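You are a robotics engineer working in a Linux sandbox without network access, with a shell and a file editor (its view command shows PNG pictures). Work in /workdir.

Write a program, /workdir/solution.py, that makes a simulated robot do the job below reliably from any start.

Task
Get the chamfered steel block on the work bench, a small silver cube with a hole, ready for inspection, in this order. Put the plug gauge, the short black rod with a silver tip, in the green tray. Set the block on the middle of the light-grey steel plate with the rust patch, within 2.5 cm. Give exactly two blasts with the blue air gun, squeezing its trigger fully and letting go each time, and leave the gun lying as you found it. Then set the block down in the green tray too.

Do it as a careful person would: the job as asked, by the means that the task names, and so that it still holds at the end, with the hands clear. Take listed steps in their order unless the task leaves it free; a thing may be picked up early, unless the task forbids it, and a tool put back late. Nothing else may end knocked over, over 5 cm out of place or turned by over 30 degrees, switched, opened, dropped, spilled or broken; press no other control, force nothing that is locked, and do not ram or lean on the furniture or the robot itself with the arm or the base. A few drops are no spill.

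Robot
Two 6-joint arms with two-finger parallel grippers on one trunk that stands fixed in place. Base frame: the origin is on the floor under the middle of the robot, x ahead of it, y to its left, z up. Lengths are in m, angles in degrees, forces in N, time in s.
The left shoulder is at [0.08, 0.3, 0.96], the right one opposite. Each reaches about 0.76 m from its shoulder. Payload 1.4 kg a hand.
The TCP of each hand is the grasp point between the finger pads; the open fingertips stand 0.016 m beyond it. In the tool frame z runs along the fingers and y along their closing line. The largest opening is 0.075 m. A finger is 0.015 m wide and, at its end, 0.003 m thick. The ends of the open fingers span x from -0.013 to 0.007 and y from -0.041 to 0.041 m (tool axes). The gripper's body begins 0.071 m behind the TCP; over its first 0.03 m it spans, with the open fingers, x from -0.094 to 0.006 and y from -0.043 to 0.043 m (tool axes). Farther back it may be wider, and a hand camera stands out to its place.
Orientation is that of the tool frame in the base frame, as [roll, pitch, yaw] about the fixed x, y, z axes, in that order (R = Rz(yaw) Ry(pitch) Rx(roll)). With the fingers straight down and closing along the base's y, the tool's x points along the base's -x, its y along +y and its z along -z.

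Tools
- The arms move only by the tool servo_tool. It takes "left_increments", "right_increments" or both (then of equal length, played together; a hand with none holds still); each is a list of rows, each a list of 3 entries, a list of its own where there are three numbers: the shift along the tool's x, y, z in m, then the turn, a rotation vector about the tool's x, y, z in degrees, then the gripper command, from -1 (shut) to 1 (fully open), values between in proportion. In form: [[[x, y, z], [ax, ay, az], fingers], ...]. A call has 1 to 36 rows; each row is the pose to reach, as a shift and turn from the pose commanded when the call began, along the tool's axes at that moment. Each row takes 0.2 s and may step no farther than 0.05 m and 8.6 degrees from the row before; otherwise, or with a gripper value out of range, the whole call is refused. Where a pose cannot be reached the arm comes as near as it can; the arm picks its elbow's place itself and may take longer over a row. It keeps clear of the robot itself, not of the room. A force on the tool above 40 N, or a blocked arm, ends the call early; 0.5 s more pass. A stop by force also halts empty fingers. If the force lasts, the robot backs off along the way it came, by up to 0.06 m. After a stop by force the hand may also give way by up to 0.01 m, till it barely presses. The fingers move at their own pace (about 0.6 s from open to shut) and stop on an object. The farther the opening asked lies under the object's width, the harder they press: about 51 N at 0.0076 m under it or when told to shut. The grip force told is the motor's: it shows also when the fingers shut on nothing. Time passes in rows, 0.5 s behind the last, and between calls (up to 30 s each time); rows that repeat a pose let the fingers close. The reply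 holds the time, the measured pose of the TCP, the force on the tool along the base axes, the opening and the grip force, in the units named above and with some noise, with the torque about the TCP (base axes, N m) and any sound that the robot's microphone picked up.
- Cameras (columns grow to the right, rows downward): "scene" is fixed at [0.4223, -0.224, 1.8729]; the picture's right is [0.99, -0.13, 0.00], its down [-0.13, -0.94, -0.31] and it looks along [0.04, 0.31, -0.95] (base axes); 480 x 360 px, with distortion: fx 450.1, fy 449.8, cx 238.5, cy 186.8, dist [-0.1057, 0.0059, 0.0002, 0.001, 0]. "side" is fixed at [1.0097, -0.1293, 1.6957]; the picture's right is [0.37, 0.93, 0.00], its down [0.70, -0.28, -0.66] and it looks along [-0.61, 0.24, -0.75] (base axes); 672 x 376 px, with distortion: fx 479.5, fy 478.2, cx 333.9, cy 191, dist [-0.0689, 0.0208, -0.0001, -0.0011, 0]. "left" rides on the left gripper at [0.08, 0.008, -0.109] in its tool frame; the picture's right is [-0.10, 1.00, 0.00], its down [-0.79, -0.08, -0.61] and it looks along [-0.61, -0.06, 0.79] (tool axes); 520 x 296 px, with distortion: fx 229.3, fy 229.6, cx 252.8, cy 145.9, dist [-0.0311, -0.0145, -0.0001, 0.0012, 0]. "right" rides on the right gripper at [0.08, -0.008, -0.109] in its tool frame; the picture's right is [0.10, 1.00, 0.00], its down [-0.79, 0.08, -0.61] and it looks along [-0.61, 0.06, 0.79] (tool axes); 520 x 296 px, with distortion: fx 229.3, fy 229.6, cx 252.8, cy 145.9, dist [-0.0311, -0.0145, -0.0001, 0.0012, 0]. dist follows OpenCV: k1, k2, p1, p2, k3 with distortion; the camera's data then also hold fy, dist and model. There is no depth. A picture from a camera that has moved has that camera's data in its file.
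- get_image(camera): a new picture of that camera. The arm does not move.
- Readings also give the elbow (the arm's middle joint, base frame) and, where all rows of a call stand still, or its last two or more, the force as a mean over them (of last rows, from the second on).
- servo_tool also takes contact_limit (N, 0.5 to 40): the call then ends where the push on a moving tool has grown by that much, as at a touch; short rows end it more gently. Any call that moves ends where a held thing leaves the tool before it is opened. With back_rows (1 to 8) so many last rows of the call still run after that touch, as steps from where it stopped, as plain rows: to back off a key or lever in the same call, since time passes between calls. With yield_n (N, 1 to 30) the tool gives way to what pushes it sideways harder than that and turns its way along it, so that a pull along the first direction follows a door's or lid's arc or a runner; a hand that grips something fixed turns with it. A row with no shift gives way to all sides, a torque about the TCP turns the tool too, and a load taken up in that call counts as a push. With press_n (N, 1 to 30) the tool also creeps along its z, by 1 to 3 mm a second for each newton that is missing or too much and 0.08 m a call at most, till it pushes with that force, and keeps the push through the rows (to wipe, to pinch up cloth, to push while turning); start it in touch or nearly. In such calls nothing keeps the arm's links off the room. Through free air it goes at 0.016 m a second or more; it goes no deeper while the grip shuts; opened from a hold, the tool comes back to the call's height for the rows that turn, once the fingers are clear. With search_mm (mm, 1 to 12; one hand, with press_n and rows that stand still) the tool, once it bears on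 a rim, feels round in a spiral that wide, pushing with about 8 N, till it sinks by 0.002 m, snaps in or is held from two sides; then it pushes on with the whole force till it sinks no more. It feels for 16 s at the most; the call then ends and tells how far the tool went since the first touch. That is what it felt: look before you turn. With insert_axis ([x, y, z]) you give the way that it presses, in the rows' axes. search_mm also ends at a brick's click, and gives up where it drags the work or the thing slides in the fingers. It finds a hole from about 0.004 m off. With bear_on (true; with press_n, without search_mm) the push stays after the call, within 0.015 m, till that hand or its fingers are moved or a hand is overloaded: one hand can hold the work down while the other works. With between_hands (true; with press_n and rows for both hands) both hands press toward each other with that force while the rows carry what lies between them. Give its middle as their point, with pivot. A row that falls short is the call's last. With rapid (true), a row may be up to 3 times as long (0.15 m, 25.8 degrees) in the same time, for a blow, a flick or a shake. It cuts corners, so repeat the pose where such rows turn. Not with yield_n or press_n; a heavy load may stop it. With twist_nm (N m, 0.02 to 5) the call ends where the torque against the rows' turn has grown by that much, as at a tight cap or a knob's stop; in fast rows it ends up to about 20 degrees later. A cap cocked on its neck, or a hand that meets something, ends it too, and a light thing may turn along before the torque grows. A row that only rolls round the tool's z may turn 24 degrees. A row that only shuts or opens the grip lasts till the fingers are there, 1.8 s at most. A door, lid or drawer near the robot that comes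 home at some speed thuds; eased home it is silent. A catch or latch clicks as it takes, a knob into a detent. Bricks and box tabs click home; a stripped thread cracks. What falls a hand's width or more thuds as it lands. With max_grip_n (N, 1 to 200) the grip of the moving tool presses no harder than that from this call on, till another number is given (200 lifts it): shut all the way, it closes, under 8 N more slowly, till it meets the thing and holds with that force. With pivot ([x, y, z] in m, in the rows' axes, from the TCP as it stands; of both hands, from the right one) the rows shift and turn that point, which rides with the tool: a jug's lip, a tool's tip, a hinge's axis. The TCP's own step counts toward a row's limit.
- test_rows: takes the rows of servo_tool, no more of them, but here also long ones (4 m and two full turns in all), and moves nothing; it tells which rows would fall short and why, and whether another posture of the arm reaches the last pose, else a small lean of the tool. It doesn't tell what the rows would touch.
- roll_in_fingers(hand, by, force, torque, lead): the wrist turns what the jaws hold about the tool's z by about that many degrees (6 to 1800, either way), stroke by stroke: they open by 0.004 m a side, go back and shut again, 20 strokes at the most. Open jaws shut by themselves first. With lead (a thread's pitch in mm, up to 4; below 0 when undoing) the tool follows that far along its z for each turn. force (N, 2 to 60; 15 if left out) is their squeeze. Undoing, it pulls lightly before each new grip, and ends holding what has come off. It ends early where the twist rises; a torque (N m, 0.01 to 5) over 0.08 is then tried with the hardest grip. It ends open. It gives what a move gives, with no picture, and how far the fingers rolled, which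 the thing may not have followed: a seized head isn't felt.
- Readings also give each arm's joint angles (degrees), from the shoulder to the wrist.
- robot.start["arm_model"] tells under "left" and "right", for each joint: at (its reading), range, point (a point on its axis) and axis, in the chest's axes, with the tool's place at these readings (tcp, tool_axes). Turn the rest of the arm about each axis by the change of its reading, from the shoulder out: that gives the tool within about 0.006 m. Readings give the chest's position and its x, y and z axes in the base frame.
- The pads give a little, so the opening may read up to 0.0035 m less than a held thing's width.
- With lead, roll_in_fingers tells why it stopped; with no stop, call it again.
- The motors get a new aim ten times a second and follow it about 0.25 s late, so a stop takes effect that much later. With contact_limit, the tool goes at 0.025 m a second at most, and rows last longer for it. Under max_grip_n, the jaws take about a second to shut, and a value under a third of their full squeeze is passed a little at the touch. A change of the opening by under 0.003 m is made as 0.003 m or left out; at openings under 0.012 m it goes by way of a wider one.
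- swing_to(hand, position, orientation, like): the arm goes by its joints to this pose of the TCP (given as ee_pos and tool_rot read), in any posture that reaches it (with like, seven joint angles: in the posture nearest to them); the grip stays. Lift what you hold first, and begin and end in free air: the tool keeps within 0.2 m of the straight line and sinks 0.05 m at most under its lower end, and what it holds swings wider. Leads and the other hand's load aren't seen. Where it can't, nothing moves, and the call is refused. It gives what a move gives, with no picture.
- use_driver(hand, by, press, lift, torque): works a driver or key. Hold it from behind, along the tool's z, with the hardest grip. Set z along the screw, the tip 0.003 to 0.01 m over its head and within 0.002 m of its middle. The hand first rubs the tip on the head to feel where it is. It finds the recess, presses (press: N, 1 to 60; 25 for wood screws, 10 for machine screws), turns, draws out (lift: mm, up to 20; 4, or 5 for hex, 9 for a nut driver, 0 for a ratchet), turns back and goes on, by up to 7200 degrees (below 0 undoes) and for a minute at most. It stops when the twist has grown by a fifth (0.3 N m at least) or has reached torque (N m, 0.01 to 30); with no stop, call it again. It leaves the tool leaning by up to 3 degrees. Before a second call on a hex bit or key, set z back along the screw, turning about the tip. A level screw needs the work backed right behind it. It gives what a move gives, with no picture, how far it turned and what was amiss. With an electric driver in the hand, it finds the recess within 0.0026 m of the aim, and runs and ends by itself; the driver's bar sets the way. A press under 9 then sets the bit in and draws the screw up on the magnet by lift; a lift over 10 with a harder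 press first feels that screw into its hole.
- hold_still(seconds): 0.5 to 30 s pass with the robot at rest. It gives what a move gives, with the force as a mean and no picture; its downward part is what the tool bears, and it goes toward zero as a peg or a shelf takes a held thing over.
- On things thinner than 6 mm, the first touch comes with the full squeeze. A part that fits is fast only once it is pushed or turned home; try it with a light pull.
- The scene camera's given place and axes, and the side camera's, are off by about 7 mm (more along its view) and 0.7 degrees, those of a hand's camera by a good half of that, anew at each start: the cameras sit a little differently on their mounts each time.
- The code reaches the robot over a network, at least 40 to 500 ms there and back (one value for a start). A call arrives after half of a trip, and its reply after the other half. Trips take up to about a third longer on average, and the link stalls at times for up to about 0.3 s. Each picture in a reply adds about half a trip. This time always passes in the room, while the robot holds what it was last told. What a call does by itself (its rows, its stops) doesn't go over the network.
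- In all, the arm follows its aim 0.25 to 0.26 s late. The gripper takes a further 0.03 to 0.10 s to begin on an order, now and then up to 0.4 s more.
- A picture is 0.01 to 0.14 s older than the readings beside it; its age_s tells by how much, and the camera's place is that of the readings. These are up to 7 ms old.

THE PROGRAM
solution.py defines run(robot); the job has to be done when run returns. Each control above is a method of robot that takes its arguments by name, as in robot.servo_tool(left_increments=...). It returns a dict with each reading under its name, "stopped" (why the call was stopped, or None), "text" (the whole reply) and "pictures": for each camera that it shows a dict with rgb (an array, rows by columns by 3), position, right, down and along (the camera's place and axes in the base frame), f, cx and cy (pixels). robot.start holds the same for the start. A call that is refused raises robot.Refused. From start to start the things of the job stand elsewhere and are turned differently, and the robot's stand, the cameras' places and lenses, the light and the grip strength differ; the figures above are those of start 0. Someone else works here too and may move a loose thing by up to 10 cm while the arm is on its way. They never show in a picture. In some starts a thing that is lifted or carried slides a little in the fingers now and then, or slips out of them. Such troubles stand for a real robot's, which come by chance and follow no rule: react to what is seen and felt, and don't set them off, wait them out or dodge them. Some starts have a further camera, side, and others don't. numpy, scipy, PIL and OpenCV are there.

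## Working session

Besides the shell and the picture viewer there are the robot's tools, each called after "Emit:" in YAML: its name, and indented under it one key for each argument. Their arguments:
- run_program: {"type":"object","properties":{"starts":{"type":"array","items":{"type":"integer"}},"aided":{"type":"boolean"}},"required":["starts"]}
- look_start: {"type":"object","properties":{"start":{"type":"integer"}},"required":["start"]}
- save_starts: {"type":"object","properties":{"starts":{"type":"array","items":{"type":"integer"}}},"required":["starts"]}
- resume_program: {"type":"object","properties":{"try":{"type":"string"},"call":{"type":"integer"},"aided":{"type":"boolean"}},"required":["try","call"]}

Start 0 reads:
t: 0.0
left_ee_pos: [0.3033, 0.2998, 0.8902]
left_tool_rot: [-179.6, -0.3, 180.0]
left_wrist_force: [0.7, 0.7, -0.5]
left_moment: [-0.02, 0.01, -0.01]
left_opening: 0.075
left_grip_force: 0.0
left_joint angles: [-0.2, 7.3, 0.0, 117.7, 55.3, 89.6, -0.2]
left_elbow: [0.1142, 0.2999, 1.222]
right_ee_pos: [0.3068, -0.302, 0.8845]
right_tool_rot: [-179.9, 0.3, 179.9]
right_wrist_force: [-0.1, -0.6, 1.0]
right_moment: [-0.01, -0.02, -0.01]
right_opening: 0.075
right_grip_force: 0.1
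right_joint angles: [-0.3, 7.9, 0.0, 118.3, 53.4, 90.1, -0.2]
right_elbow: [0.1159, -0.3, 1.221]
chest position: [-0.0002, -0.0, 0.96]
chest axes: [[1.0, 0.0, 0.0], [0.0, 1.0, 0.0], [0.0, 0.0, 1.0]]
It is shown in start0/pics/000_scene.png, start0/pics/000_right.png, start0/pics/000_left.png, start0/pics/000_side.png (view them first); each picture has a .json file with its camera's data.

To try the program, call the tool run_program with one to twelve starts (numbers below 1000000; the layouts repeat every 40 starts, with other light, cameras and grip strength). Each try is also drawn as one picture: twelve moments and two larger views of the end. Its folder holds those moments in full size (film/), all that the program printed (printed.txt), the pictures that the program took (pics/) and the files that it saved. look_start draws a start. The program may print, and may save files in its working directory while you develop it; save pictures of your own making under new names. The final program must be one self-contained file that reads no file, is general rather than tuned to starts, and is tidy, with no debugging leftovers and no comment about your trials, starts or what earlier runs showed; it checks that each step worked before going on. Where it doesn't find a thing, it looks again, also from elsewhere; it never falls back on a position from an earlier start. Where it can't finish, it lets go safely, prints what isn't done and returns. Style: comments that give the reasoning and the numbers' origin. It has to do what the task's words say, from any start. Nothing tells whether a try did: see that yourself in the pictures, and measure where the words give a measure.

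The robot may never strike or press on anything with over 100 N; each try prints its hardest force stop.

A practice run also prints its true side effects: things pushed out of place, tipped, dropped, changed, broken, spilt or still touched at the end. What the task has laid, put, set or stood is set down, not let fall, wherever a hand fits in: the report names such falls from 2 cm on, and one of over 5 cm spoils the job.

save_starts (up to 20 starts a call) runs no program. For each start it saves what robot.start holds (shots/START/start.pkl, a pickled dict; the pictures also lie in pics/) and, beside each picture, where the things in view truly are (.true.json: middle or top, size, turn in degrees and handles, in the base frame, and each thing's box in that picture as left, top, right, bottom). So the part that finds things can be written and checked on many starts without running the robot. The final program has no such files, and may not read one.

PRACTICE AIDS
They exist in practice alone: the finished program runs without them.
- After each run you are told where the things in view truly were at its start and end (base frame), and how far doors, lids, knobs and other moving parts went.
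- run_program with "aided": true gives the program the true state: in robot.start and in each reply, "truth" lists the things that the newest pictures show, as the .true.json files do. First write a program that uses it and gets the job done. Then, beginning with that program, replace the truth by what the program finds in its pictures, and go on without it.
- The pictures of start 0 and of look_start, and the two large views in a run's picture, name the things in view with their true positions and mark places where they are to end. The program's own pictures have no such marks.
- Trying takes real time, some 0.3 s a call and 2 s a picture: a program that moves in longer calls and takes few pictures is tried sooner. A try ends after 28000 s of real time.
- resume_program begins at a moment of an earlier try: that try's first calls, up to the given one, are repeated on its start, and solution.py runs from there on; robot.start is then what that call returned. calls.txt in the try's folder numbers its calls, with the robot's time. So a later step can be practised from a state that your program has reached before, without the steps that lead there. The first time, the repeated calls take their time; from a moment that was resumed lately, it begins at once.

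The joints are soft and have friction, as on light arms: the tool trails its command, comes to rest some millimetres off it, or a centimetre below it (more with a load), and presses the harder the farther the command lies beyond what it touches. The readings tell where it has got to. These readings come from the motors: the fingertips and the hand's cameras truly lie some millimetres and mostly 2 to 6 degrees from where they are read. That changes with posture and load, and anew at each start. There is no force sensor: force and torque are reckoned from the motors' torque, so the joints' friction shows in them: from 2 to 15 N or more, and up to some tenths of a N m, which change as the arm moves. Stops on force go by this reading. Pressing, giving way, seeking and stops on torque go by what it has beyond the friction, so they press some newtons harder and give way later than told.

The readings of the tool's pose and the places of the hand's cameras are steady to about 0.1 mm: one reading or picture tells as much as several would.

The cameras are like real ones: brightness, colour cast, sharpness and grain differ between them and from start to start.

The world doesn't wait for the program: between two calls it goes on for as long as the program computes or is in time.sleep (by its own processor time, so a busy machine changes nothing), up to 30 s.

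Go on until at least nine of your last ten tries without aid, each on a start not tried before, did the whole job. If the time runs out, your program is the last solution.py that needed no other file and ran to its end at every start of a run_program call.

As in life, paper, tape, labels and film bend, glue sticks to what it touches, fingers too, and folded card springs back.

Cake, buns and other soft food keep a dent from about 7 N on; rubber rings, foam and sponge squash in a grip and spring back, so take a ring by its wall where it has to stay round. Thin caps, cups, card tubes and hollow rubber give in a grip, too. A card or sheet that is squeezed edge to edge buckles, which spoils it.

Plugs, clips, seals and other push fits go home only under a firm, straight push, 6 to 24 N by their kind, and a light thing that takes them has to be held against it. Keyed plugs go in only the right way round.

```bash
cd /workdir; ls -laR . | head -50; cat start0/pics/*.json; nproc; python3 -c "import cv2, scipy, numpy; print(cv2.__version__, scipy.__version__, numpy.__version__)"
```

```text
.:
total 16
drwxr-xr-x  4 agent agent 4096 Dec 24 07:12 .
drwxr-xr-x 22 root  root  4096 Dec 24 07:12 ..
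drwxr-xr-x  2 agent agent 4096 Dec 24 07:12 pics
drwxr-xr-x  3 agent agent 4096 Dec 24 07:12 start0

./pics:
total 8
drwxr-xr-x 2 agent agent 4096 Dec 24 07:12 .
drwxr-xr-x 4 agent agent 4096 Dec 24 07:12 ..

./start0:
total 12
drwxr-xr-x 3 agent agent 4096 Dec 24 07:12 .
drwxr-xr-x 4 agent agent 4096 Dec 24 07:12 ..
drwxr-xr-x 2 agent agent 4096 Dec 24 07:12 pics

./start0/pics:
total 1036
drwxr-xr-x 2 agent agent   4096 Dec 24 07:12 .
drwxr-xr-x 3 agent agent   4096 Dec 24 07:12 ..
-rw-r--r-- 1 agent agent    278 Jan  1  1970 000_left.json
-rw-r--r-- 1 agent agent 231417 Jan  1  1970 000_left.png
-rw-r--r-- 1 agent agent    280 Jan  1  1970 000_right.json
-rw-r--r-- 1 agent agent 185847 Jan  1  1970 000_right.png
-rw-r--r-- 1 agent agent    273 Jan  1  1970 000_scene.json
-rw-r--r-- 1 agent agent 250177 Jan  1  1970 000_scene.png
-rw-r--r-- 1 agent agent    277 Jan  1  1970 000_side.json
-rw-r--r-- 1 agent agent 358588 Jan  1  1970 000_side.png
{"position": [0.2236, 0.3082, 1.0004], "right": [0.0977, 0.9952, -0.0082], "down": [0.7892, -0.0724, 0.6099], "along": [0.6064, -0.066, -0.7924], "f": 229.3, "cx": 252.8, "cy": 145.9, "fy": 229.6, "dist": [-0.0311, -0.0145, -0.0001, 0.0012, 0], "model": "radial", "age_s": 0.02}{"position": [0.2266, -0.3103, 0.9935], "right": [-0.0953, 0.9954, -0.0031], "down": [0.7823, 0.0769, 0.6181], "along": [0.6154, 0.0565, -0.7861], "f": 229.3, "cx": 252.8, "cy": 145.9, "fy": 229.6, "dist": [-0.0311, -0.0145, -0.0001, 0.0012, 0], "model": "radial", "age_s": 0.052}{"position": [0.4223, -0.224, 1.8729], "right": [0.9911, -0.1329, 0.0], "down": [-0.1263, -0.9416, -0.3123], "along": [0.0415, 0.3095, -0.95], "f": 450.1, "cx": 238.5, "cy": 186.8, "fy": 449.8, "dist": [-0.1057, 0.0059, 0.0002, 0.001, 0], "model": "radial", "age_s": 0.046}{"position":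 [1.0097, -0.1293, 1.6957], "right": [0.368, 0.9298, 0.0], "down": [0.6987, -0.2766, -0.6598], "along": [-0.6135, 0.2428, -0.7515], "f": 479.5, "cx": 333.9, "cy": 191.0, "fy": 478.2, "dist": [-0.0689, 0.0208, -0.0001, -0.0011, 0], "model": "radial", "age_s": 0.036}2
4.12.0 1.16.1 2.3.5
```

View /workdir/start0/pics/000_scene.png

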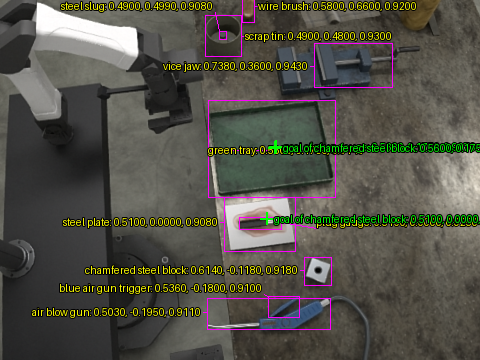

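View /workdir/start0/pics/000_side.png

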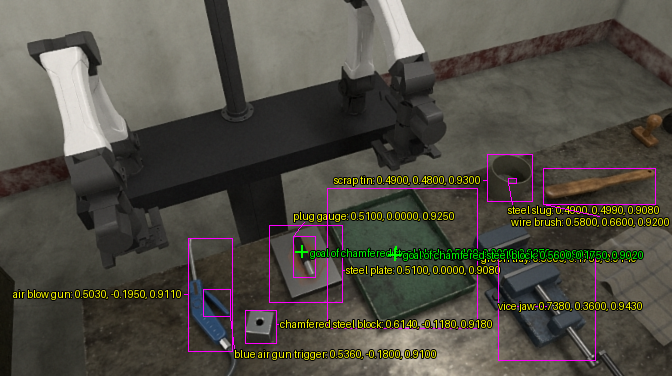

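View /workdir/start0/pics/000_left.png

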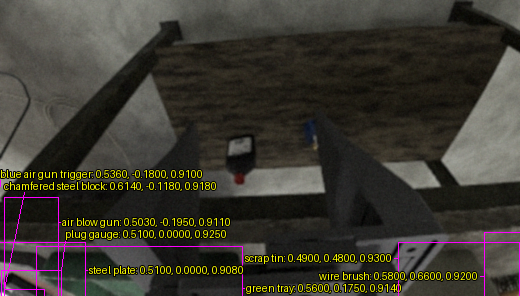

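View /workdir/start0/pics/000_right.png

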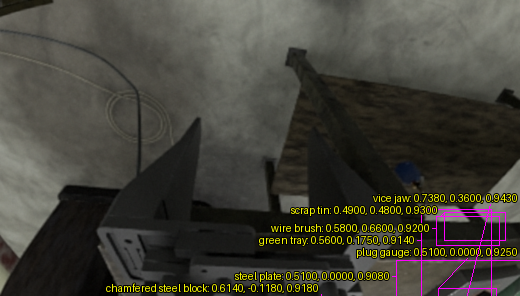

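Emit:
save_starts:
  starts: [0,1,2,3,4,5,6,7,8,9,10,11,12,13,14,15,16,17,18,19]

```text
shots/0: start.pkl, pics/000_scene.true.json, pics/000_right.true.json, pics/000_left.true.json, pics/000_side.true.json
shots/1: start.pkl, pics/000_scene.true.json, pics/000_right.true.json, pics/000_left.true.json, pics/000_side.true.json
shots/2: start.pkl, pics/000_scene.true.json, pics/000_right.true.json, pics/000_left.true.json, pics/000_side.true.json
shots/3: start.pkl, pics/000_scene.true.json, pics/000_right.true.json, pics/000_left.true.json, pics/000_side.true.json
shots/4: start.pkl, pics/000_scene.true.json, pics/000_right.true.json, pics/000_left.true.json, pics/000_side.true.json
shots/5: start.pkl, pics/000_scene.true.json, pics/000_right.true.json, pics/000_left.true.json, pics/000_side.true.json
shots/6: start.pkl, pics/000_scene.true.json, pics/000_right.true.json, pics/000_left.true.json, pics/000_side.true.json
shots/7: start.pkl, pics/000_scene.true.json, pics/000_right.true.json, pics/000_left.true.json, pics/000_side.true.json
shots/8: start.pkl, pics/000_scene.true.json, pics/000_right.true.json, pics/000_left.true.json, pics/000_side.true.json
shots/9: start.pkl, pics/000_scene.true.json, pics/000_right.true.json, pics/000_left.true.json, pics/000_side.true.json
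shots/10: start.pkl, pics/000_scene.true.json, pics/000_right.true.json, pics/000_left.true.json, pics/000_side.true.json
shots/11: start.pkl, pics/000_scene.true.json, pics/000_right.true.json, pics/000_left.true.json, pics/000_side.true.json
shots/12: start.pkl, pics/000_scene.true.json, pics/000_right.true.json, pics/000_left.true.json, pics/000_side.true.json
shots/13: start.pkl, pics/000_scene.true.json, pics/000_right.true.json, pics/000_left.true.json, pics/000_side.true.json
shots/14: start.pkl, pics/000_scene.true.json, pics/000_right.true.json, pics/000_left.true.json, pics/000_side.true.json
shots/15: start.pkl, pics/000_scene.true.json, pics/000_right.true.json, pics/000_left.true.json, pics/000_side.true.json
shots/16: start.pkl, pics/000_scene.true.json, pics/000_right.true.json, pics/000_left.true.json, pics/000_side.true.json
shots/17: start.pkl, pics/000_scene.true.json, pics/000_right.true.json, pics/000_left.true.json, pics/000_side.true.json
shots/18: start.pkl, pics/000_scene.true.json, pics/000_right.true.json, pics/000_left.true.json, pics/000_side.true.json
shots/19: start.pkl, pics/000_scene.true.json, pics/000_right.true.json, pics/000_left.true.json, pics/000_side.true.json
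```

Emit:
look_start:
  start: 1

```text
t: 0.0
left_ee_pos: [0.3026, 0.3004, 0.8913]
left_tool_rot: [-179.6, -0.6, -180.0]
left_wrist_force: [-0.2, 0.4, -0.1]
left_moment: [0.02, 0.0, -0.01]
left_opening: 0.0749
left_grip_force: 0.1
left_joint angles: [-0.3, 7.3, 0.0, 117.6, 55.7, 89.6, -0.3]
left_elbow: [0.1131, 0.3, 1.2221]
right_ee_pos: [0.3052, -0.2995, 0.8845]
right_tool_rot: [179.5, 0.0, -179.9]
right_wrist_force: [-0.5, -0.9, -0.1]
right_moment: [0.01, 0.0, -0.03]
right_opening: 0.0749
right_grip_force: 0.1
right_joint angles: [-0.2, 8.0, 0.0, 118.3, 53.7, 89.5, -0.3]
right_elbow: [0.117, -0.3, 1.2211]
chest position: [-0.0001, -0.0001, 0.9599]
chest axes: [[1.0, 0.0, 0.0], [0.0, 1.0, 0.0], [0.0, 0.0, 1.0]]
pictures: runs/002_start1/pics/000_scene.png, runs/002_start1/pics/000_right.png, runs/002_start1/pics/000_left.png, runs/002_start1/pics/000_side.png
```

Emit:
save_starts:
  starts: [20,21,22,23,24,25,26,27,28,29,30,31,32,33,34,35,36,37,38,39]

```text
shots/20: start.pkl, pics/000_scene.true.json, pics/000_right.true.json, pics/000_left.true.json, pics/000_side.true.json
shots/21: start.pkl, pics/000_scene.true.json, pics/000_right.true.json, pics/000_left.true.json, pics/000_side.true.json
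shots/22: start.pkl, pics/000_scene.true.json, pics/000_right.true.json, pics/000_left.true.json, pics/000_side.true.json
shots/23: start.pkl, pics/000_scene.true.json, pics/000_right.true.json, pics/000_left.true.json, pics/000_side.true.json
shots/24: start.pkl, pics/000_scene.true.json, pics/000_right.true.json, pics/000_left.true.json, pics/000_side.true.json
shots/25: start.pkl, pics/000_scene.true.json, pics/000_right.true.json, pics/000_left.true.json, pics/000_side.true.json
shots/26: start.pkl, pics/000_scene.true.json, pics/000_right.true.json, pics/000_left.true.json, pics/000_side.true.json
shots/27: start.pkl, pics/000_scene.true.json, pics/000_right.true.json, pics/000_left.true.json, pics/000_side.true.json
shots/28: start.pkl, pics/000_scene.true.json, pics/000_right.true.json, pics/000_left.true.json, pics/000_side.true.json
shots/29: start.pkl, pics/000_scene.true.json, pics/000_right.true.json, pics/000_left.true.json, pics/000_side.true.json
shots/30: start.pkl, pics/000_scene.true.json, pics/000_right.true.json, pics/000_left.true.json, pics/000_side.true.json
shots/31: start.pkl, pics/000_scene.true.json, pics/000_right.true.json, pics/000_left.true.json, pics/000_side.true.json
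shots/32: start.pkl, pics/000_scene.true.json, pics/000_right.true.json, pics/000_left.true.json, pics/000_side.true.json
shots/33: start.pkl, pics/000_scene.true.json, pics/000_right.true.json, pics/000_left.true.json, pics/000_side.true.json
shots/34: start.pkl, pics/000_scene.true.json, pics/000_right.true.json, pics/000_left.true.json, pics/000_side.true.json
shots/35: start.pkl, pics/000_scene.true.json, pics/000_right.true.json, pics/000_left.true.json, pics/000_side.true.json
shots/36: start.pkl, pics/000_scene.true.json, pics/000_right.true.json, pics/000_left.true.json, pics/000_side.true.json
shots/37: start.pkl, pics/000_scene.true.json, pics/000_right.true.json, pics/000_left.true.json, pics/000_side.true.json
shots/38: start.pkl, pics/000_scene.true.json, pics/000_right.true.json, pics/000_left.true.json, pics/000_side.true.json
shots/39: start.pkl, pics/000_scene.true.json, pics/000_right.true.json, pics/000_left.true.json, pics/000_side.true.json
```

```bash
cd /workdir; ls -R shots/0; cat shots/0/pics/000_scene.true.json; python3 -c "
import pickle
d=pickle.load(open('shots/0/start.pkl','rb'))
for k,v in d.items():
    if k=='pictures':
        for c,p in v.items(): print(c,{a:(b.shape if a=='rgb' else b) for a,b in p.items()})
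    else: print(k,repr(v))
"
```

```text
shots/0:
pics
start.pkl

shots/0/pics:
000_left.json
000_left.png
000_left.true.json
000_right.json
000_right.png
000_right.true.json
000_scene.json
000_scene.png
000_scene.true.json
000_side.json
000_side.png
000_side.true.json
{"time_s": 0.0, "things": [{"name": "plug gauge", "centre": [0.51, 0.0, 0.925], "size": [0.09, 0.016, 0.018], "yaw": 180.0, "tilt": 0, "foot_top_z": [0.916, 0.934], "box": [239, 217, 281, 229]}, {"name": "green tray", "centre": [0.56, 0.175, 0.914], "size": [0.26, 0.2, 0.028], "yaw": -180.0, "tilt": 0, "foot_top_z": [0.9, 0.928], "box": [208, 100, 335, 197]}, {"name": "chamfered steel block", "centre": [0.614, -0.118, 0.918], "size": [0.042, 0.042, 0.036], "yaw": -118.0, "tilt": 0, "foot_top_z": [0.9, 0.936], "box": [304, 257, 331, 285]}, {"name": "steel plate", "centre": [0.51, 0.0, 0.908], "size": [0.1, 0.14, 0.016], "yaw": -90.0, "tilt": 0, "foot_top_z": [0.9, 0.916], "box": [224, 197, 295, 251]}, {"name": "blue air gun trigger", "centre": [0.536, -0.18, 0.91], "handles": [[0.549, -0.17, 0.91]], "moves": "turns", "axis": [0.0, 0.0, -1.0], "pivot": [0.502, -0.197, 0.91], "now": -0.0, "shut_open": [0.0, 14.0], "box": [268, 296, 299, 317]}, {"name": "green tray", "top": [0.56, 0.175, 0.902], "size": [0.24, 0.18], "yaw": 179.0}, {"name": "air blow gun", "centre": [0.503, -0.195, 0.911], "size": [0.256, 0.057, 0.022], "yaw": -4.0, "tilt": 0, "foot_top_z": [0.9, 0.922], "box": [207, 298, 330, 329]}, {"name": "scrap tin", "centre": [0.49, 0.48, 0.93], "size": [0.086, 0.084, 0.06], "yaw": -180.0, "tilt": 0, "foot_top_z": [0.9, 0.96], "box": [205, 15, 241, 56]}, {"name": "steel slug", "centre": [0.49, 0.499, 0.908], "size": [0.018, 0.018, 0.008], "yaw": -180.0, "tilt": 0, "foot_top_z": [0.904, 0.912], "box": [219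, 31, 226, 39]}, {"name": "wire brush", "centre": [0.58, 0.66, 0.92], "size": [0.266, 0.03, 0.04], "yaw": -100.0, "tilt": 0, "foot_top_z": [0.9, 0.94], "handles": [[0.593, 0.735, 0.933]], "box": [242, -7, 254, 22]}, {"name": "vice jaw", "centre": [0.738, 0.36, 0.943], "moves": "slides", "axis": [-1.0, 0.0, 0.0], "now": 0.0, "shut_open": [-0.03, 0.052], "box": [314, 43, 392, 87]}]}stopped None
text 't: 0.0\nleft_ee_pos: [0.3033, 0.2998, 0.8902]\nleft_tool_rot: [-179.6, -0.3, 180.0]\nleft_wrist_force: [0.7, 0.7, -0.5]\nleft_moment: [-0.02, 0.01, -0.01]\nleft_opening: 0.075\nleft_grip_force: 0.0\nleft_joint angles: [-0.2, 7.3, 0.0, 117.7, 55.3, 89.6, -0.2]\nleft_elbow: [0.1142, 0.2999, 1.222]\nright_ee_pos: [0.3068, -0.302, 0.8845]\nright_tool_rot: [-179.9, 0.3, 179.9]\nright_wrist_force: [-0.1, -0.6, 1.0]\nright_moment: [-0.01, -0.02, -0.01]\nright_opening: 0.075\nright_grip_force: 0.1\nright_joint angles: [-0.3, 7.9, 0.0, 118.3, 53.4, 90.1, -0.2]\nright_elbow: [0.1159, -0.3, 1.221]\nchest position: [-0.0002, -0.0, 0.96]\nchest axes: [[1.0, 0.0, 0.0], [0.0, 1.0, 0.0], [0.0, 0.0, 1.0]]'
t 0.0
left_ee_pos [0.3033, 0.2998, 0.8902]
left_tool_rot [-179.6, -0.3, 180.0]
left_wrist_force [0.7, 0.7, -0.5]
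left_moment [-0.02, 0.01, -0.01]
left_opening 0.075
left_grip_force 0.0
left_joint angles [-0.2, 7.3, 0.0, 117.7, 55.3, 89.6, -0.2]
left_elbow [0.1142, 0.2999, 1.222]
right_ee_pos [0.3068, -0.302, 0.8845]
right_tool_rot [-179.9, 0.3, 179.9]
right_wrist_force [-0.1, -0.6, 1.0]
right_moment [-0.01, -0.02, -0.01]
right_opening 0.075
right_grip_force 0.1
right_joint angles [-0.3, 7.9, 0.0, 118.3, 53.4, 90.1, -0.2]
right_elbow [0.1159, -0.3, 1.221]
chest position [-0.0002, -0.0, 0.96]
chest axes [[1.0, 0.0, 0.0], [0.0, 1.0, 0.0], [0.0, 0.0, 1.0]]
scene {'position': array([ 0.4223, -0.224 ,  1.8729]), 'right': array([ 0.9911, -0.1329,  0.    ]), 'down': array([-0.1263, -0.9416, -0.3123]), 'along': array([ 0.0415,  0.3095, -0.95  ]), 'f': 450.1, 'cx': 238.5, 'cy': 186.8, 'fy': 449.8, 'dist': array([-0.1057,  0.0059,  0.0002,  0.001 ,  0.    ]), 'model': 'radial', 'age_s': 0.046, 'rgb': (360, 480, 3)}
right {'position': array([ 0.2266, -0.3103,  0.9935]), 'right': array([-0.0953,  0.9954, -0.0031]), 'down': array([0.7823, 0.0769, 0.6181]), 'along': array([ 0.6154,  0.0565, -0.7861]), 'f': 229.3, 'cx': 252.8, 'cy': 145.9, 'fy': 229.6, 'dist': array([-0.0311, -0.0145, -0.0001,  0.0012,  0.    ]), 'model': 'radial', 'age_s': 0.052, 'rgb': (296, 520, 3)}
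left {'position': array([0.2236, 0.3082, 1.0004]), 'right': array([ 0.0977,  0.9952, -0.0082]), 'down': array([ 0.7892, -0.0724,  0.6099]), 'along': array([ 0.6064, -0.066 , -0.7924]), 'f': 229.3, 'cx': 252.8, 'cy': 145.9, 'fy': 229.6, 'dist': array([-0.0311, -0.0145, -0.0001,  0.0012,  0.    ]), 'model': 'radial', 'age_s': 0.02, 'rgb': (296, 520, 3)}
side {'position': array([ 1.0097, -0.1293,  1.6957]), 'right': array([0.368 , 0.9298, 0.    ]), 'down': array([ 0.6987, -0.2766, -0.6598]), 'along': array([-0.6135,  0.2428, -0.7515]), 'f': 479.5, 'cx': 333.9, 'cy': 191.0, 'fy': 478.2, 'dist': array([-0.0689,  0.0208, -0.0001, -0.0011,  0.    ]), 'model': 'radial', 'age_s': 0.036, 'rgb': (376, 672, 3)}
arm_model {'left': {'at': [-0.21, 7.31, 0.0, 117.73, 55.26, 89.55, -0.21], 'range': [[-148.0, 173.0], [-88.0, 118.0], [0.0, 0.0], [2.0, 175.0], [-88.0, 88.0], [2.0, 178.0], [-118.0, 118.0]], 'point': [[0.06, 0.3, -0.0409], [0.08, 0.3, 0.0], [0.08, 0.3, 0.0], [0.1136, 0.3002, 0.2619], [0.3486, 0.301, 0.1703], [0.3878, 0.3012, 0.0961], [0.3481, 0.3008, 0.061]], 'axis': [[0.0, 0.0, -1.0], [-0.0037, 1.0, 0.0], [0.0, 0.0, 0.0], [-0.0037, 1.0, 0.0], [-0.0037, 1.0, 0.0], [1.0, 0.0037, -0.0052], [0.0051, 0.0078, 1.0]], 'slides': [False, False, False, False, False, False, False], 'tcp': [0.3034, 0.2998, -0.0698], 'tool_axes': [[-1.0, -0.0001, 0.0051], [-0.0001, 1.0, -0.0078], [-0.0051, -0.0078, -1.0]]}, 'right': {'at': [-0.33, 7.89, 0.0, 118.33, 53.44, 90.13, -0.23], 'range': [[-148.0, 173.0], [-88.0, 118.0], [0.0, 0.0], [2.0, 175.0], [-88.0, 88.0], [2.0, 178.0], [-118.0, 118.0]], 'point': [[0.06, -0.3, -0.0409], [0.08, -0.3001, 0.0], [0.08, -0.3001, 0.0], [0.1163, -0.3003, 0.2615], [0.3494, -0.3016, 0.1651], [0.3893, -0.3019, 0.0914], [0.35, -0.3017, 0.0558]], 'axis': [[0.0, 0.0, 1.0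], [0.0057, 1.0, 0.0], [0.0, 0.0, 0.0], [0.0057, 1.0, 0.0], [0.0057, 1.0, 0.0], [-1.0, 0.0057, -0.0059], [0.0059, -0.0024, -1.0]], 'slides': [False, False, False, False, False, False, False], 'tcp': [0.3068, -0.302, -0.0754], 'tool_axes': [[-1.0, 0.0018, -0.0059], [0.0018, 1.0, -0.0024], [0.0059, -0.0024, -1.0]]}}
```

```bash
cd /workdir; mkdir -p dev; cat > dev/survey.py <<'E'
import pickle, json, numpy as np, cv2, os
from PIL import Image
ims=[]
for s in range(40):
    d=pickle.load(open(f'shots/{s}/start.pkl','rb'))
    T={}
    for c in d['pictures']:
        for t in json.load(open(f'shots/{s}/pics/000_{c}.true.json'))['things']:
            if 'top' in t: continue
            T[t['name']]=t
    def f(n):
        t=T.get(n)
        return 'None' if t is None else f"{t['centre']} {t.get('yaw')} {t.get('size')}"
    print(s,list(d['pictures']), d['pictures']['scene']['position'], d['pictures']['scene']['rgb'].shape, d['pictures']['scene']['f'], d['left_ee_pos'],d['right_ee_pos'],d['chest position'])
    for n in ['plug gauge','green tray','chamfered steel block','steel plate','air blow gun']: print('    ',n,f(n))
    print('    ',T.get('blue air gun trigger'))
    print('    ',[(n,T[n]['centre']) for n in T if n not in ['plug gauge','green tray','chamfered steel block','steel plate','air blow gun','blue air gun trigger']])
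    ims.append(d['pictures']['scene']['rgb'])
for k in range(0,40,12):
    sub=ims[k:k+12]
    while len(sub)<12: sub.append(np.zeros_like(ims[0]))
    Image.fromarray(np.vstack([np.hstack(sub[i*4:i*4+4]) for i in range(3)])).save(f'dev/sheet{k}.png')
E
python3 dev/survey.py | head -170
```

```text
0 ['scene', 'right', 'left', 'side'] [ 0.4223 -0.224   1.8729] (360, 480, 3) 450.1 [0.3033, 0.2998, 0.8902] [0.3068, -0.302, 0.8845] [-0.0002, -0.0, 0.96]
     plug gauge [0.51, 0.0, 0.925] 180.0 [0.09, 0.016, 0.018]
     green tray [0.56, 0.175, 0.914] -180.0 [0.26, 0.2, 0.028]
     chamfered steel block [0.614, -0.118, 0.918] -118.0 [0.042, 0.042, 0.036]
     steel plate [0.51, 0.0, 0.908] -90.0 [0.1, 0.14, 0.016]
     air blow gun [0.503, -0.195, 0.911] -4.0 [0.256, 0.057, 0.022]
     {'name': 'blue air gun trigger', 'centre': [0.536, -0.18, 0.91], 'handles': [[0.549, -0.17, 0.91]], 'moves': 'turns', 'axis': [0.0, 0.0, -1.0], 'pivot': [0.502, -0.197, 0.91], 'now': -0.0, 'shut_open': [0.0, 14.0], 'box': [203, 289, 230, 316]}
     [('scrap tin', [0.49, 0.48, 0.93]), ('steel slug', [0.49, 0.499, 0.908]), ('wire brush', [0.58, 0.66, 0.92]), ('vice jaw', [0.738, 0.36, 0.943])]
1 ['scene', 'right', 'left', 'side'] [ 0.6479 -0.1671  1.9021] (360, 480, 3) 450.1 [0.3026, 0.3004, 0.8913] [0.3052, -0.2995, 0.8845] [-0.0001, -0.0001, 0.9599]
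     plug gauge [0.51, 0.0, 0.925] 180.0 [0.09, 0.016, 0.018]
     green tray [0.603, 0.192, 0.914] -10.0 [0.26, 0.2, 0.028]
     chamfered steel block [0.673, -0.093, 0.918] 134.0 [0.042, 0.042, 0.036]
     steel plate [0.51, 0.0, 0.908] -90.0 [0.1, 0.14, 0.016]
     air blow gun [0.503, -0.195, 0.911] -4.0 [0.256, 0.057, 0.022]
     {'name': 'blue air gun trigger', 'centre': [0.536, -0.18, 0.91], 'handles': [[0.549, -0.17, 0.91]], 'moves': 'turns', 'axis': [0.0, 0.0, -1.0], 'pivot': [0.502, -0.197, 0.91], 'now': -0.0, 'shut_open': [0.0, 14.0], 'box': [286, 124, 311, 140]}
     [('steel slug', [0.49, 0.499, 0.908]), ('scrap tin', [0.49, 0.48, 0.93]), ('wire brush', [0.58, 0.66, 0.92]), ('vice jaw', [0.738, 0.36, 0.943])]
2 ['scene', 'right', 'left', 'side'] [0.2521 0.002  1.8839] (360, 480, 3) 450.1 [0.3986, 0.3006, 0.8851] [0.3978, -0.301, 0.8846] [0.0, 0.0002, 0.9602]
     plug gauge [0.56, 0.0, 0.925] 180.0 [0.09, 0.016, 0.018]
     green tray [0.647, 0.18, 0.914] 174.0 [0.26, 0.2, 0.028]
     chamfered steel block [0.524, -0.105, 0.918] -21.0 [0.042, 0.042, 0.036]
     steel plate [0.56, 0.0, 0.908] -90.0 [0.1, 0.14, 0.016]
     air blow gun [0.553, -0.195, 0.911] -4.0 [0.256, 0.057, 0.022]
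     {'name': 'blue air gun trigger', 'centre': [0.586, -0.18, 0.91], 'handles': [[0.599, -0.17, 0.91]], 'moves': 'turns', 'axis': [0.0, 0.0, -1.0], 'pivot': [0.552, -0.197, 0.91], 'now': -0.0, 'shut_open': [0.0, 14.0], 'box': [210, 232, 223, 260]}
     [('steel slug', [0.54, 0.499, 0.908]), ('scrap tin', [0.54, 0.48, 0.93]), ('vice jaw', [0.788, 0.36, 0.943]), ('wire brush', [0.63, 0.66, 0.92])]
3 ['scene', 'right', 'left', 'side'] [0.2043 0.1252 1.8506] (360, 480, 3) 364.5 [0.3068, 0.3006, 0.8854] [0.3079, -0.3, 0.8848] [0.0, -0.0001, 0.96]
     plug gauge [0.51, -0.05, 0.925] 180.0 [0.09, 0.016, 0.018]
     green tray [0.56, 0.125, 0.914] -180.0 [0.26, 0.2, 0.028]
     chamfered steel block [0.664, -0.168, 0.918] -132.0 [0.042, 0.042, 0.036]
     steel plate [0.51, -0.05, 0.908] -90.0 [0.1, 0.14, 0.016]
     air blow gun [0.503, -0.245, 0.911] -4.0 [0.256, 0.057, 0.022]
     {'name': 'blue air gun trigger', 'centre': [0.536, -0.23, 0.91], 'handles': [[0.549, -0.22, 0.91]], 'moves': 'turns', 'axis': [0.0, 0.0, -1.0], 'pivot': [0.502, -0.247, 0.91], 'now': -0.0, 'shut_open': [0.0, 14.0], 'box': [241, 178, 252, 202]}
     [('steel slug', [0.509, 0.43, 0.908]), ('scrap tin', [0.49, 0.43, 0.93]), ('wire brush', [0.58, 0.61, 0.92]), ('vice jaw', [0.738, 0.31, 0.943])]
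4 ['scene', 'right', 'left', 'side'] [0.4191 0.2799 1.9652] (360, 480, 3) 450.1 [0.3941, 0.3031, 0.8881] [0.3053, -0.3006, 0.8842] [-0.0002, -0.0001, 0.9602]
     plug gauge [0.608, 0.099, 0.925] 135.0 [0.09, 0.016, 0.018]
     green tray [0.793, 0.163, 0.914] 134.0 [0.26, 0.2, 0.028]
     chamfered steel block [0.654, -0.132, 0.918] 149.0 [0.042, 0.042, 0.036]
     steel plate [0.608, 0.099, 0.908] -135.0 [0.1, 0.14, 0.016]
     air blow gun [0.465, -0.033, 0.911] -49.0 [0.256, 0.057, 0.022]
     {'name': 'blue air gun trigger', 'centre': [0.499, -0.046, 0.91], 'handles': [[0.516, -0.049, 0.91]], 'moves': 'turns', 'axis': [0.0, 0.0, -1.0], 'pivot': [0.463, -0.034, 0.91], 'now': -0.0, 'shut_open': [0.0, 14.0], 'box': [318, 222, 342, 227]}
     []
5 ['scene', 'right', 'left', 'side'] [0.7496 0.2332 1.8653] (360, 480, 3) 420.5 [0.397, 0.3024, 0.8854] [0.3067, -0.2981, 0.8846] [-0.0, 0.0002, 0.9601]
     plug gauge [0.56, -0.05, 0.925] 180.0 [0.09, 0.016, 0.018]
     green tray [0.61, 0.125, 0.914] -180.0 [0.26, 0.2, 0.028]
     chamfered steel block [0.676, -0.159, 0.918] 173.0 [0.042, 0.042, 0.036]
     steel plate [0.56, -0.05, 0.908] -90.0 [0.1, 0.14, 0.016]
     air blow gun [0.553, -0.245, 0.911] -4.0 [0.256, 0.057, 0.022]
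     {'name': 'blue air gun trigger', 'centre': [0.586, -0.23, 0.91], 'handles': [[0.599, -0.22, 0.91]], 'moves': 'turns', 'axis': [0.0, 0.0, -1.0], 'pivot': [0.552, -0.247, 0.91], 'now': -0.0, 'shut_open': [0.0, 14.0], 'box': [262, 195, 266, 216]}
     [('steel slug', [0.559, 0.43, 0.908]), ('scrap tin', [0.54, 0.43, 0.93]), ('wire brush', [0.63, 0.61, 0.92]), ('vice jaw', [0.788, 0.31, 0.943])]
6 ['scene', 'right', 'left', 'side'] [ 0.3764 -0.1953  1.8825] (360, 480, 3) 450.1 [0.3025, 0.2989, 0.891] [0.3072, -0.3028, 0.8846] [0.0001, 0.0, 0.9601]
     plug gauge [0.51, -0.05, 0.925] 180.0 [0.09, 0.016, 0.018]
     green tray [0.581, 0.146, 0.914] -14.0 [0.26, 0.2, 0.028]
     chamfered steel block [0.661, -0.151, 0.918] -111.0 [0.042, 0.042, 0.036]
     steel plate [0.51, -0.05, 0.908] -90.0 [0.1, 0.14, 0.016]
     air blow gun [0.503, -0.245, 0.911] -4.0 [0.256, 0.057, 0.022]
     {'name': 'blue air gun trigger', 'centre': [0.536, -0.23, 0.91], 'handles': [[0.549, -0.22, 0.91]], 'moves': 'turns', 'axis': [0.0, 0.0, -1.0], 'pivot': [0.502, -0.247, 0.91], 'now': -0.0, 'shut_open': [0.0, 14.0], 'box': [235, 163, 246, 185]}
     [('steel slug', [0.509, 0.43, 0.908]), ('scrap tin', [0.49, 0.43, 0.93]), ('wire brush', [0.58, 0.61, 0.92]), ('vice jaw', [0.738, 0.31, 0.943])]
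7 ['scene', 'right', 'left', 'side'] [0.6707 0.0488 1.9027] (360, 480, 3) 450.1 [0.3032, 0.3004, 0.8887] [0.3061, -0.2983, 0.8847] [-0.0001, 0.0, 0.9599]
     plug gauge [0.51, -0.05, 0.925] 180.0 [0.09, 0.016, 0.018]
     green tray [0.573, 0.156, 0.914] -24.0 [0.26, 0.2, 0.028]
     chamfered steel block [0.682, -0.147, 0.918] 116.0 [0.042, 0.042, 0.036]
     steel plate [0.51, -0.05, 0.908] -90.0 [0.1, 0.14, 0.016]
     air blow gun [0.503, -0.245, 0.911] -4.0 [0.256, 0.057, 0.022]
     {'name': 'blue air gun trigger', 'centre': [0.536, -0.23, 0.91], 'handles': [[0.549, -0.22, 0.91]], 'moves': 'turns', 'axis': [0.0, 0.0, -1.0], 'pivot': [0.502, -0.247, 0.91], 'now': -0.0, 'shut_open': [0.0, 14.0], 'box': [171, 267, 195, 294]}
     [('steel slug', [0.509, 0.43, 0.908]), ('scrap tin', [0.49, 0.43, 0.93]), ('wire brush', [0.58, 0.61, 0.92]), ('vice jaw', [0.738, 0.31, 0.943])]
8 ['scene', 'right', 'left', 'side'] [0.2286 0.1838 1.8548] (360, 480, 3) 363.9 [0.3074, 0.3021, 0.8853] [0.3976, -0.3006, 0.8845] [0.0001, 0.0001, 0.96]
     plug gauge [0.56, 0.0, 0.925] 180.0 [0.09, 0.016, 0.018]
     green tray [0.596, 0.174, 0.914] -177.0 [0.26, 0.2, 0.028]
     chamfered steel block [0.71, -0.092, 0.918] 15.0 [0.042, 0.042, 0.036]
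     steel plate [0.56, 0.0, 0.908] -90.0 [0.1, 0.14, 0.016]
     air blow gun [0.553, -0.195, 0.911] -4.0 [0.256, 0.057, 0.022]
     {'name': 'blue air gun trigger', 'centre': [0.586, -0.18, 0.91], 'handles': [[0.599, -0.17, 0.91]], 'moves': 'turns', 'axis': [0.0, 0.0, -1.0], 'pivot': [0.552, -0.197, 0.91], 'now': -0.0, 'shut_open': [0.0, 14.0], 'box': [254, 138, 276, 158]}
     [('steel slug', [0.559, 0.48, 0.908]), ('scrap tin', [0.54, 0.48, 0.93])]
9 ['scene', 'right', 'left', 'side'] [0.4564 0.2208 1.8844] (360, 480, 3) 450.1 [0.3067, 0.3002, 0.8845] [0.305, -0.3003, 0.8842] [0.0001, -0.0001, 0.9601]
     plug gauge [0.51, 0.0, 0.925] 180.0 [0.09, 0.016, 0.018]
     green tray [0.601, 0.185, 0.914] -1.0 [0.26, 0.2, 0.028]
     chamfered steel block [0.52, -0.102, 0.918] -102.0 [0.042, 0.042, 0.036]
     steel plate [0.51, 0.0, 0.908] -90.0 [0.1, 0.14, 0.016]
     air blow gun [0.503, -0.195, 0.911] -4.0 [0.256, 0.057, 0.022]
     {'name': 'blue air gun trigger', 'centre': [0.536, -0.18, 0.91], 'handles': [[0.549, -0.17, 0.91]], 'moves': 'turns', 'axis': [0.0, 0.0, -1.0], 'pivot': [0.502, -0.197, 0.91], 'now': -0.0, 'shut_open': [0.0, 14.0], 'box': [396, 236, 411, 256]}
     [('scrap tin', [0.49, 0.48, 0.93]), ('wire brush', [0.58, 0.66, 0.92]), ('vice jaw', [0.738, 0.36, 0.943])]
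10 ['scene', 'right', 'left', 'side'] [0.4688 0.308  1.8673] (360, 480, 3) 436.5 [0.3948, 0.3024, 0.888] [0.3984, -0.303, 0.8846] [0.0, 0.0, 0.9599]
     plug gauge [0.61, 0.0, 0.925] 180.0 [0.09, 0.016, 0.018]
     green tray [0.64, 0.204, 0.914] -11.0 [0.26, 0.2, 0.028]
     chamfered steel block [0.807, -0.112, 0.918] -129.0 [0.042, 0.042, 0.036]
     steel plate [0.61, 0.0, 0.908] -90.0 [0.1, 0.14, 0.016]
     air blow gun [0.603, -0.195, 0.911] -4.0 [0.256, 0.057, 0.022]
     {'name': 'blue air gun trigger', 'centre': [0.636, -0.18, 0.91], 'handles': [[0.649, -0.17, 0.91]], 'moves': 'turns', 'axis': [0.0, 0.0, -1.0], 'pivot': [0.602, -0.197, 0.91], 'now': -0.0, 'shut_open': [0.0, 14.0], 'box': [227, 268, 258, 290]}
     [('scrap tin', [0.59, 0.48, 0.93]), ('wire brush', [0.68, 0.66, 0.92])]
11 ['scene', 'right', 'left', 'side'] [ 0.3066 -0.0477  1.8647] (360, 480, 3) 441.6 [0.3978, 0.2992, 0.8849] [0.3994, -0.3005, 0.8847] [0.0001, 0.0001, 0.9599]
     plug gauge [0.56, 0.0, 0.925] 180.0 [0.09, 0.016, 0.018]
     green tray [0.61, 0.175, 0.914] -180.0 [0.26, 0.2, 0.028]
     chamfered steel block [0.552, -0.113, 0.918] -13.0 [0.042, 0.042, 0.036]
     steel plate [0.56, 0.0, 0.908] -90.0 [0.1, 0.14, 0.016]
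     air blow gun [0.553, -0.195, 0.911] -4.0 [0.256, 0.057, 0.022]
     {'name': 'blue air gun trigger', 'centre': [0.586, -0.18, 0.91], 'handles': [[0.599, -0.17, 0.91]], 'moves': 'turns', 'axis': [0.0, 0.0, -1.0], 'pivot': [0.552, -0.197, 0.91], 'now': -0.0, 'shut_open': [0.0, 14.0], 'box': [336, 327, 379, 338]}
     [('scrap tin', [0.54, 0.48, 0.93]), ('steel slug', [0.54, 0.499, 0.908]), ('vice jaw', [0.788, 0.36, 0.943]), ('wire brush', [0.63, 0.66, 0.92])]
12 ['scene', 'right', 'left', 'side'] [0.5136 0.034  1.9049] (360, 480, 3) 450.1 [0.3982, 0.3015, 0.8854] [0.3978, -0.3005, 0.8844] [-0.0001, 0.0001, 0.9601]
     plug gauge [0.61, 0.0, 0.925] 180.0 [0.09, 0.016, 0.018]
     green tray [0.66, 0.175, 0.914] -180.0 [0.26, 0.2, 0.028]
     chamfered steel block [0.597, -0.103, 0.918] 107.0 [0.042, 0.042, 0.036]
     steel plate [0.61, 0.0, 0.908] -90.0 [0.1, 0.14, 0.016]
     air blow gun [0.603, -0.195, 0.911] -4.0 [0.256, 0.057, 0.022]
     {'name': 'blue air gun trigger', 'centre': [0.636, -0.18, 0.91], 'handles': [[0.649, -0.17, 0.91]], 'moves': 'turns', 'axis': [0.0, 0.0, -1.0], 'pivot': [0.602, -0.197, 0.91], 'now': -0.0, 'shut_open': [0.0, 14.0], 'box': [413, 223, 424, 243]}
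     [('steel slug', [0.59, 0.461, 0.908]), ('scrap tin', [0.59, 0.48, 0.93]), ('wire brush', [0.68, 0.66, 0.92]), ('vice jaw', [0.838, 0.36, 0.943])]
13 ['scene', 'right', 'left', 'side'] [0.3337 0.2666 1.8548] (360, 480, 3) 437.4 [0.3078, 0.299, 0.8854] [0.3067, -0.3002, 0.8845] [0.0001, 0.0, 0.9598]
     plug gauge [0.51, 0.0, 0.925] 180.0 [0.09, 0.016, 0.018]
     green tray [0.554, 0.2, 0.914] -180.0 [0.26, 0.2, 0.028]
     chamfered steel block [0.611, -0.121, 0.918] -59.0 [0.042, 0.042, 0.036]
     steel plate [0.51, 0.0, 0.908] -90.0 [0.1, 0.14, 0.016]
     air blow gun [0.503, -0.195, 0.911] -4.0 [0.256, 0.057, 0.022]
     {'name': 'blue air gun trigger', 'centre': [0.536, -0.18, 0.91], 'handles': [[0.549, -0.17, 0.91]], 'moves': 'turns', 'axis': [0.0, 0.0, -1.0], 'pivot': [0.502, -0.197, 0.91], 'now': -0.0, 'shut_open': [0.0, 14.0], 'box': [222, 316, 263, 336]}
     [('scrap tin', [0.49, 0.48, 0.93]), ('wire brush', [0.58, 0.66, 0.92]), ('vice jaw', [0.738, 0.36, 0.943])]
14 ['scene', 'right', 'left', 'side'] [ 0.5006 -0.2274  1.8727] (360, 480, 3) 433.1 [0.3055, 0.3001, 0.8844] [0.3971, -0.3023, 0.8846] [0.0002, 0.0001, 0.9602]
     plug gauge [0.56, 0.0, 0.925] 180.0 [0.09, 0.016, 0.018]
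     green tray [0.558, 0.217, 0.914] -84.0 [0.26, 0.2, 0.028]
     chamfered steel block [0.705, -0.117, 0.918] 29.0 [0.042, 0.042, 0.036]
     steel plate [0.56, 0.0, 0.908] -90.0 [0.1, 0.14, 0.016]
     air blow gun [0.553, -0.195, 0.911] -4.0 [0.256, 0.057, 0.022]
     {'name': 'blue air gun trigger', 'centre': [0.586, -0.18, 0.91], 'handles': [[0.599, -0.17, 0.91]], 'moves': 'turns', 'axis': [0.0, 0.0, -1.0], 'pivot': [0.552, -0.197, 0.91], 'now': -0.0, 'shut_open': [0.0, 14.0], 'box': [372, 157, 396, 165]}
     [('steel slug', [0.559, 0.48, 0.908]), ('scrap tin', [0.54, 0.48, 0.93])]
15 ['scene', 'right', 'left', 'side'] [0.5402 0.3174 1.9357] (360, 480, 3) 450.1 [0.3995, 0.2988, 0.8852] [0.3979, -0.3028, 0.8844] [-0.0001, 0.0003, 0.96]
     plug gauge [0.56, 0.1, 0.925] 180.0 [0.09, 0.016, 0.018]
     green tray [0.641, 0.3, 0.914] 167.0 [0.26, 0.2, 0.028]
     chamfered steel block [0.733, 0.08, 0.918] 147.0 [0.042, 0.042, 0.036]
     steel plate [0.56, 0.1, 0.908] -90.0 [0.1, 0.14, 0.016]
     air blow gun [0.553, -0.095, 0.911] -4.0 [0.256, 0.057, 0.022]
     {'name': 'blue air gun trigger', 'centre': [0.586, -0.08, 0.91], 'handles': [[0.599, -0.07, 0.91]], 'moves': 'turns', 'axis': [0.0, 0.0, -1.0], 'pivot': [0.552, -0.097, 0.91], 'now': -0.0, 'shut_open': [0.0, 14.0], 'box': [372, 220, 388, 236]}
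     [('scrap tin', [0.54, 0.58, 0.93]), ('vice jaw', [0.788, 0.46, 0.943])]
16 ['scene', 'right', 'left', 'side'] [0.1795 0.0915 1.8468] (360, 480, 3) 450.1 [0.3053, 0.3012, 0.885] [0.307, -0.3024, 0.8847] [0.0, -0.0002, 0.96]
     plug gauge [0.51, 0.0, 0.925] 180.0 [0.09, 0.016, 0.018]
     green tray [0.56, 0.175, 0.914] -180.0 [0.26, 0.2, 0.028]
     chamfered steel block [0.529, -0.115, 0.918] -5.0 [0.042, 0.042, 0.036]
     steel plate [0.51, 0.0, 0.908] -90.0 [0.1, 0.14, 0.016]
     air blow gun [0.503, -0.195, 0.911] -4.0 [0.256, 0.057, 0.022]
     {'name': 'blue air gun trigger', 'centre': [0.536, -0.18, 0.91], 'handles': [[0.549, -0.17, 0.91]], 'moves': 'turns', 'axis': [0.0, 0.0, -1.0], 'pivot': [0.502, -0.197, 0.91], 'now': -0.0, 'shut_open': [0.0, 14.0], 'box': [265, 322, 310, 334]}
     [('steel slug', [0.509, 0.48, 0.908]), ('scrap tin', [0.49, 0.48, 0.93]), ('wire brush', [0.58, 0.66, 0.92]), ('vice jaw', [0.738, 0.36, 0.943])]
17 ['scene', 'right', 'left', 'side'] [0.8052 0.2223 1.8642] (360, 480, 3) 392.1 [0.3974, 0.297, 0.8853] [0.3983, -0.2972, 0.8844] [-0.0002, -0.0001, 0.9601]
     plug gauge [0.61, 0.05, 0.925] 180.0 [0.09, 0.016, 0.018]
     green tray [0.633, 0.25, 0.914] -1.0 [0.26, 0.2, 0.028]
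     chamfered steel block [0.739, -0.059, 0.918] -78.0 [0.042, 0.042, 0.036]
     steel plate [0.61, 0.05, 0.908] -90.0 [0.1, 0.14, 0.016]
     air blow gun [0.603, -0.145, 0.911] -4.0 [0.256, 0.057, 0.022]
     {'name': 'blue air gun trigger', 'centre': [0.636, -0.13, 0.91], 'handles': [[0.649, -0.12, 0.91]], 'moves': 'turns', 'axis': [0.0, 0.0, -1.0], 'pivot': [0.602, -0.147, 0.91], 'now': -0.0, 'shut_open': [0.0, 14.0], 'box': [372, 238, 392, 254]}
     [('steel slug', [0.59, 0.549, 0.908]), ('scrap tin', [0.59, 0.53, 0.93])]
18 ['scene', 'right', 'left', 'side'] [ 0.5411 -0.2902  1.8858] (360, 480, 3) 450.1 [0.3952, 0.2987, 0.8893] [0.3979, -0.2977, 0.8844] [0.0001, -0.0002, 0.9599]
     plug gauge [0.56, 0.0, 0.925] 180.0 [0.09, 0.016, 0.018]
     green tray [0.655, 0.195, 0.914] 171.0 [0.26, 0.2, 0.028]
     chamfered steel block [0.533, -0.102, 0.918] -120.0 [0.042, 0.042, 0.036]
     steel plate [0.56, 0.0, 0.908] -90.0 [0.1, 0.14, 0.016]
     air blow gun [0.553, -0.195, 0.911] -4.0 [0.256, 0.057, 0.022]
     {'name': 'blue air gun trigger', 'centre': [0.586, -0.18, 0.91], 'handles': [[0.599, -0.17, 0.91]], 'moves': 'turns', 'axis': [0.0, 0.0, -1.0], 'pivot': [0.552, -0.197, 0.91], 'now': -0.0, 'shut_open': [0.0, 14.0], 'box': [191, 303, 221, 327]}
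     [('scrap tin', [0.54, 0.48, 0.93]), ('steel slug', [0.54, 0.499, 0.908]), ('vice jaw', [0.788, 0.36, 0.943]), ('wire brush', [0.63, 0.66, 0.92])]
19 ['scene', 'right', 'left', 'side'] [0.464  0.1238 1.9262] (360, 480, 3) 352.2 [0.3054, 0.2988, 0.8852] [0.309, -0.3024, 0.8851] [-0.0001, -0.0002, 0.9601]
     plug gauge [0.51, 0.0, 0.925] 180.0 [0.09, 0.016, 0.018]
     green tray [0.508, 0.227, 0.914] -87.0 [0.26, 0.2, 0.028]
     chamfered steel block [0.681, -0.146, 0.918] -91.0 [0.042, 0.042, 0.036]
     steel plate [0.51, 0.0, 0.908] -90.0 [0.1, 0.14, 0.016]
     air blow gun [0.503, -0.194, 0.911] -5.0 [0.256, 0.057, 0.022]
     {'name': 'blue air gun trigger', 'centre': [0.536, -0.18, 0.91], 'handles': [[0.55, -0.17, 0.91]], 'moves': 'turns', 'axis': [0.0, 0.0, -1.0], 'pivot': [0.502, -0.196, 0.91], 'now': -0.0, 'shut_open': [0.0, 14.0], 'box': [368, 239, 387, 257]}
     [('steel slug', [0.509, 0.48, 0.908]), ('scrap tin', [0.49, 0.48, 0.93]), ('wire brush', [0.58, 0.66, 0.92]), ('vice jaw', [0.738, 0.36, 0.943])]
20 ['scene', 'right', 'left', 'side'] [0.6597 0.289  1.859 ] (360, 480, 3) 405.4 [0.3058, 0.3003, 0.8851] [0.3065, -0.3019, 0.8847] [0.0001, 0.0, 0.96]
     plug gauge [0.51, -0.05, 0.925] 180.0 [0.09, 0.016, 0.018]
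     green tray [0.627, 0.138, 0.914] 174.0 [0.26, 0.2, 0.028]
     chamfered steel block [0.65, -0.121, 0.918] -57.0 [0.042, 0.042, 0.036]
     steel plate [0.51, -0.05, 0.908] -90.0 [0.1, 0.14, 0.016]
     air blow gun [0.503, -0.245, 0.911] -4.0 [0.256, 0.057, 0.022]
     {'name': 'blue air gun trigger', 'centre': [0.536, -0.23, 0.91], 'handles': [[0.549, -0.22, 0.91]], 'moves': 'turns', 'axis': [0.0, 0.0, -1.0], 'pivot': [0.502, -0.247, 0.91], 'now': -0.0, 'shut_open': [0.0, 14.0], 'box': [184, 271, 209, 298]}
     [('steel slug', [0.509, 0.43, 0.908]), ('scrap tin', [0.49, 0.43, 0.93]), ('wire brush', [0.58, 0.61, 0.92]), ('vice jaw', [0.738, 0.31, 0.943])]
21 ['scene', 'right', 'left', 'side'] [ 0.4912 -0.0531  1.9022] (360, 480, 3) 450.1 [0.3981, 0.3033, 0.8859] [0.3983, -0.3005, 0.8845] [-0.0, 0.0001, 0.96]
     plug gauge [0.56, 0.0, 0.925] 180.0 [0.09, 0.016, 0.018]Traceback (most recent call last):
  File "/workdir/dev/survey.py", line 16, in <module>
    print('    ',T.get('blue air gun trigger'))
    ~~~~~^^^^^^^^^^^^^^^^^^^^^^^^^^^^^^^^^^^^^^
BrokenPipeError: [Errno 32] Broken pipe
```

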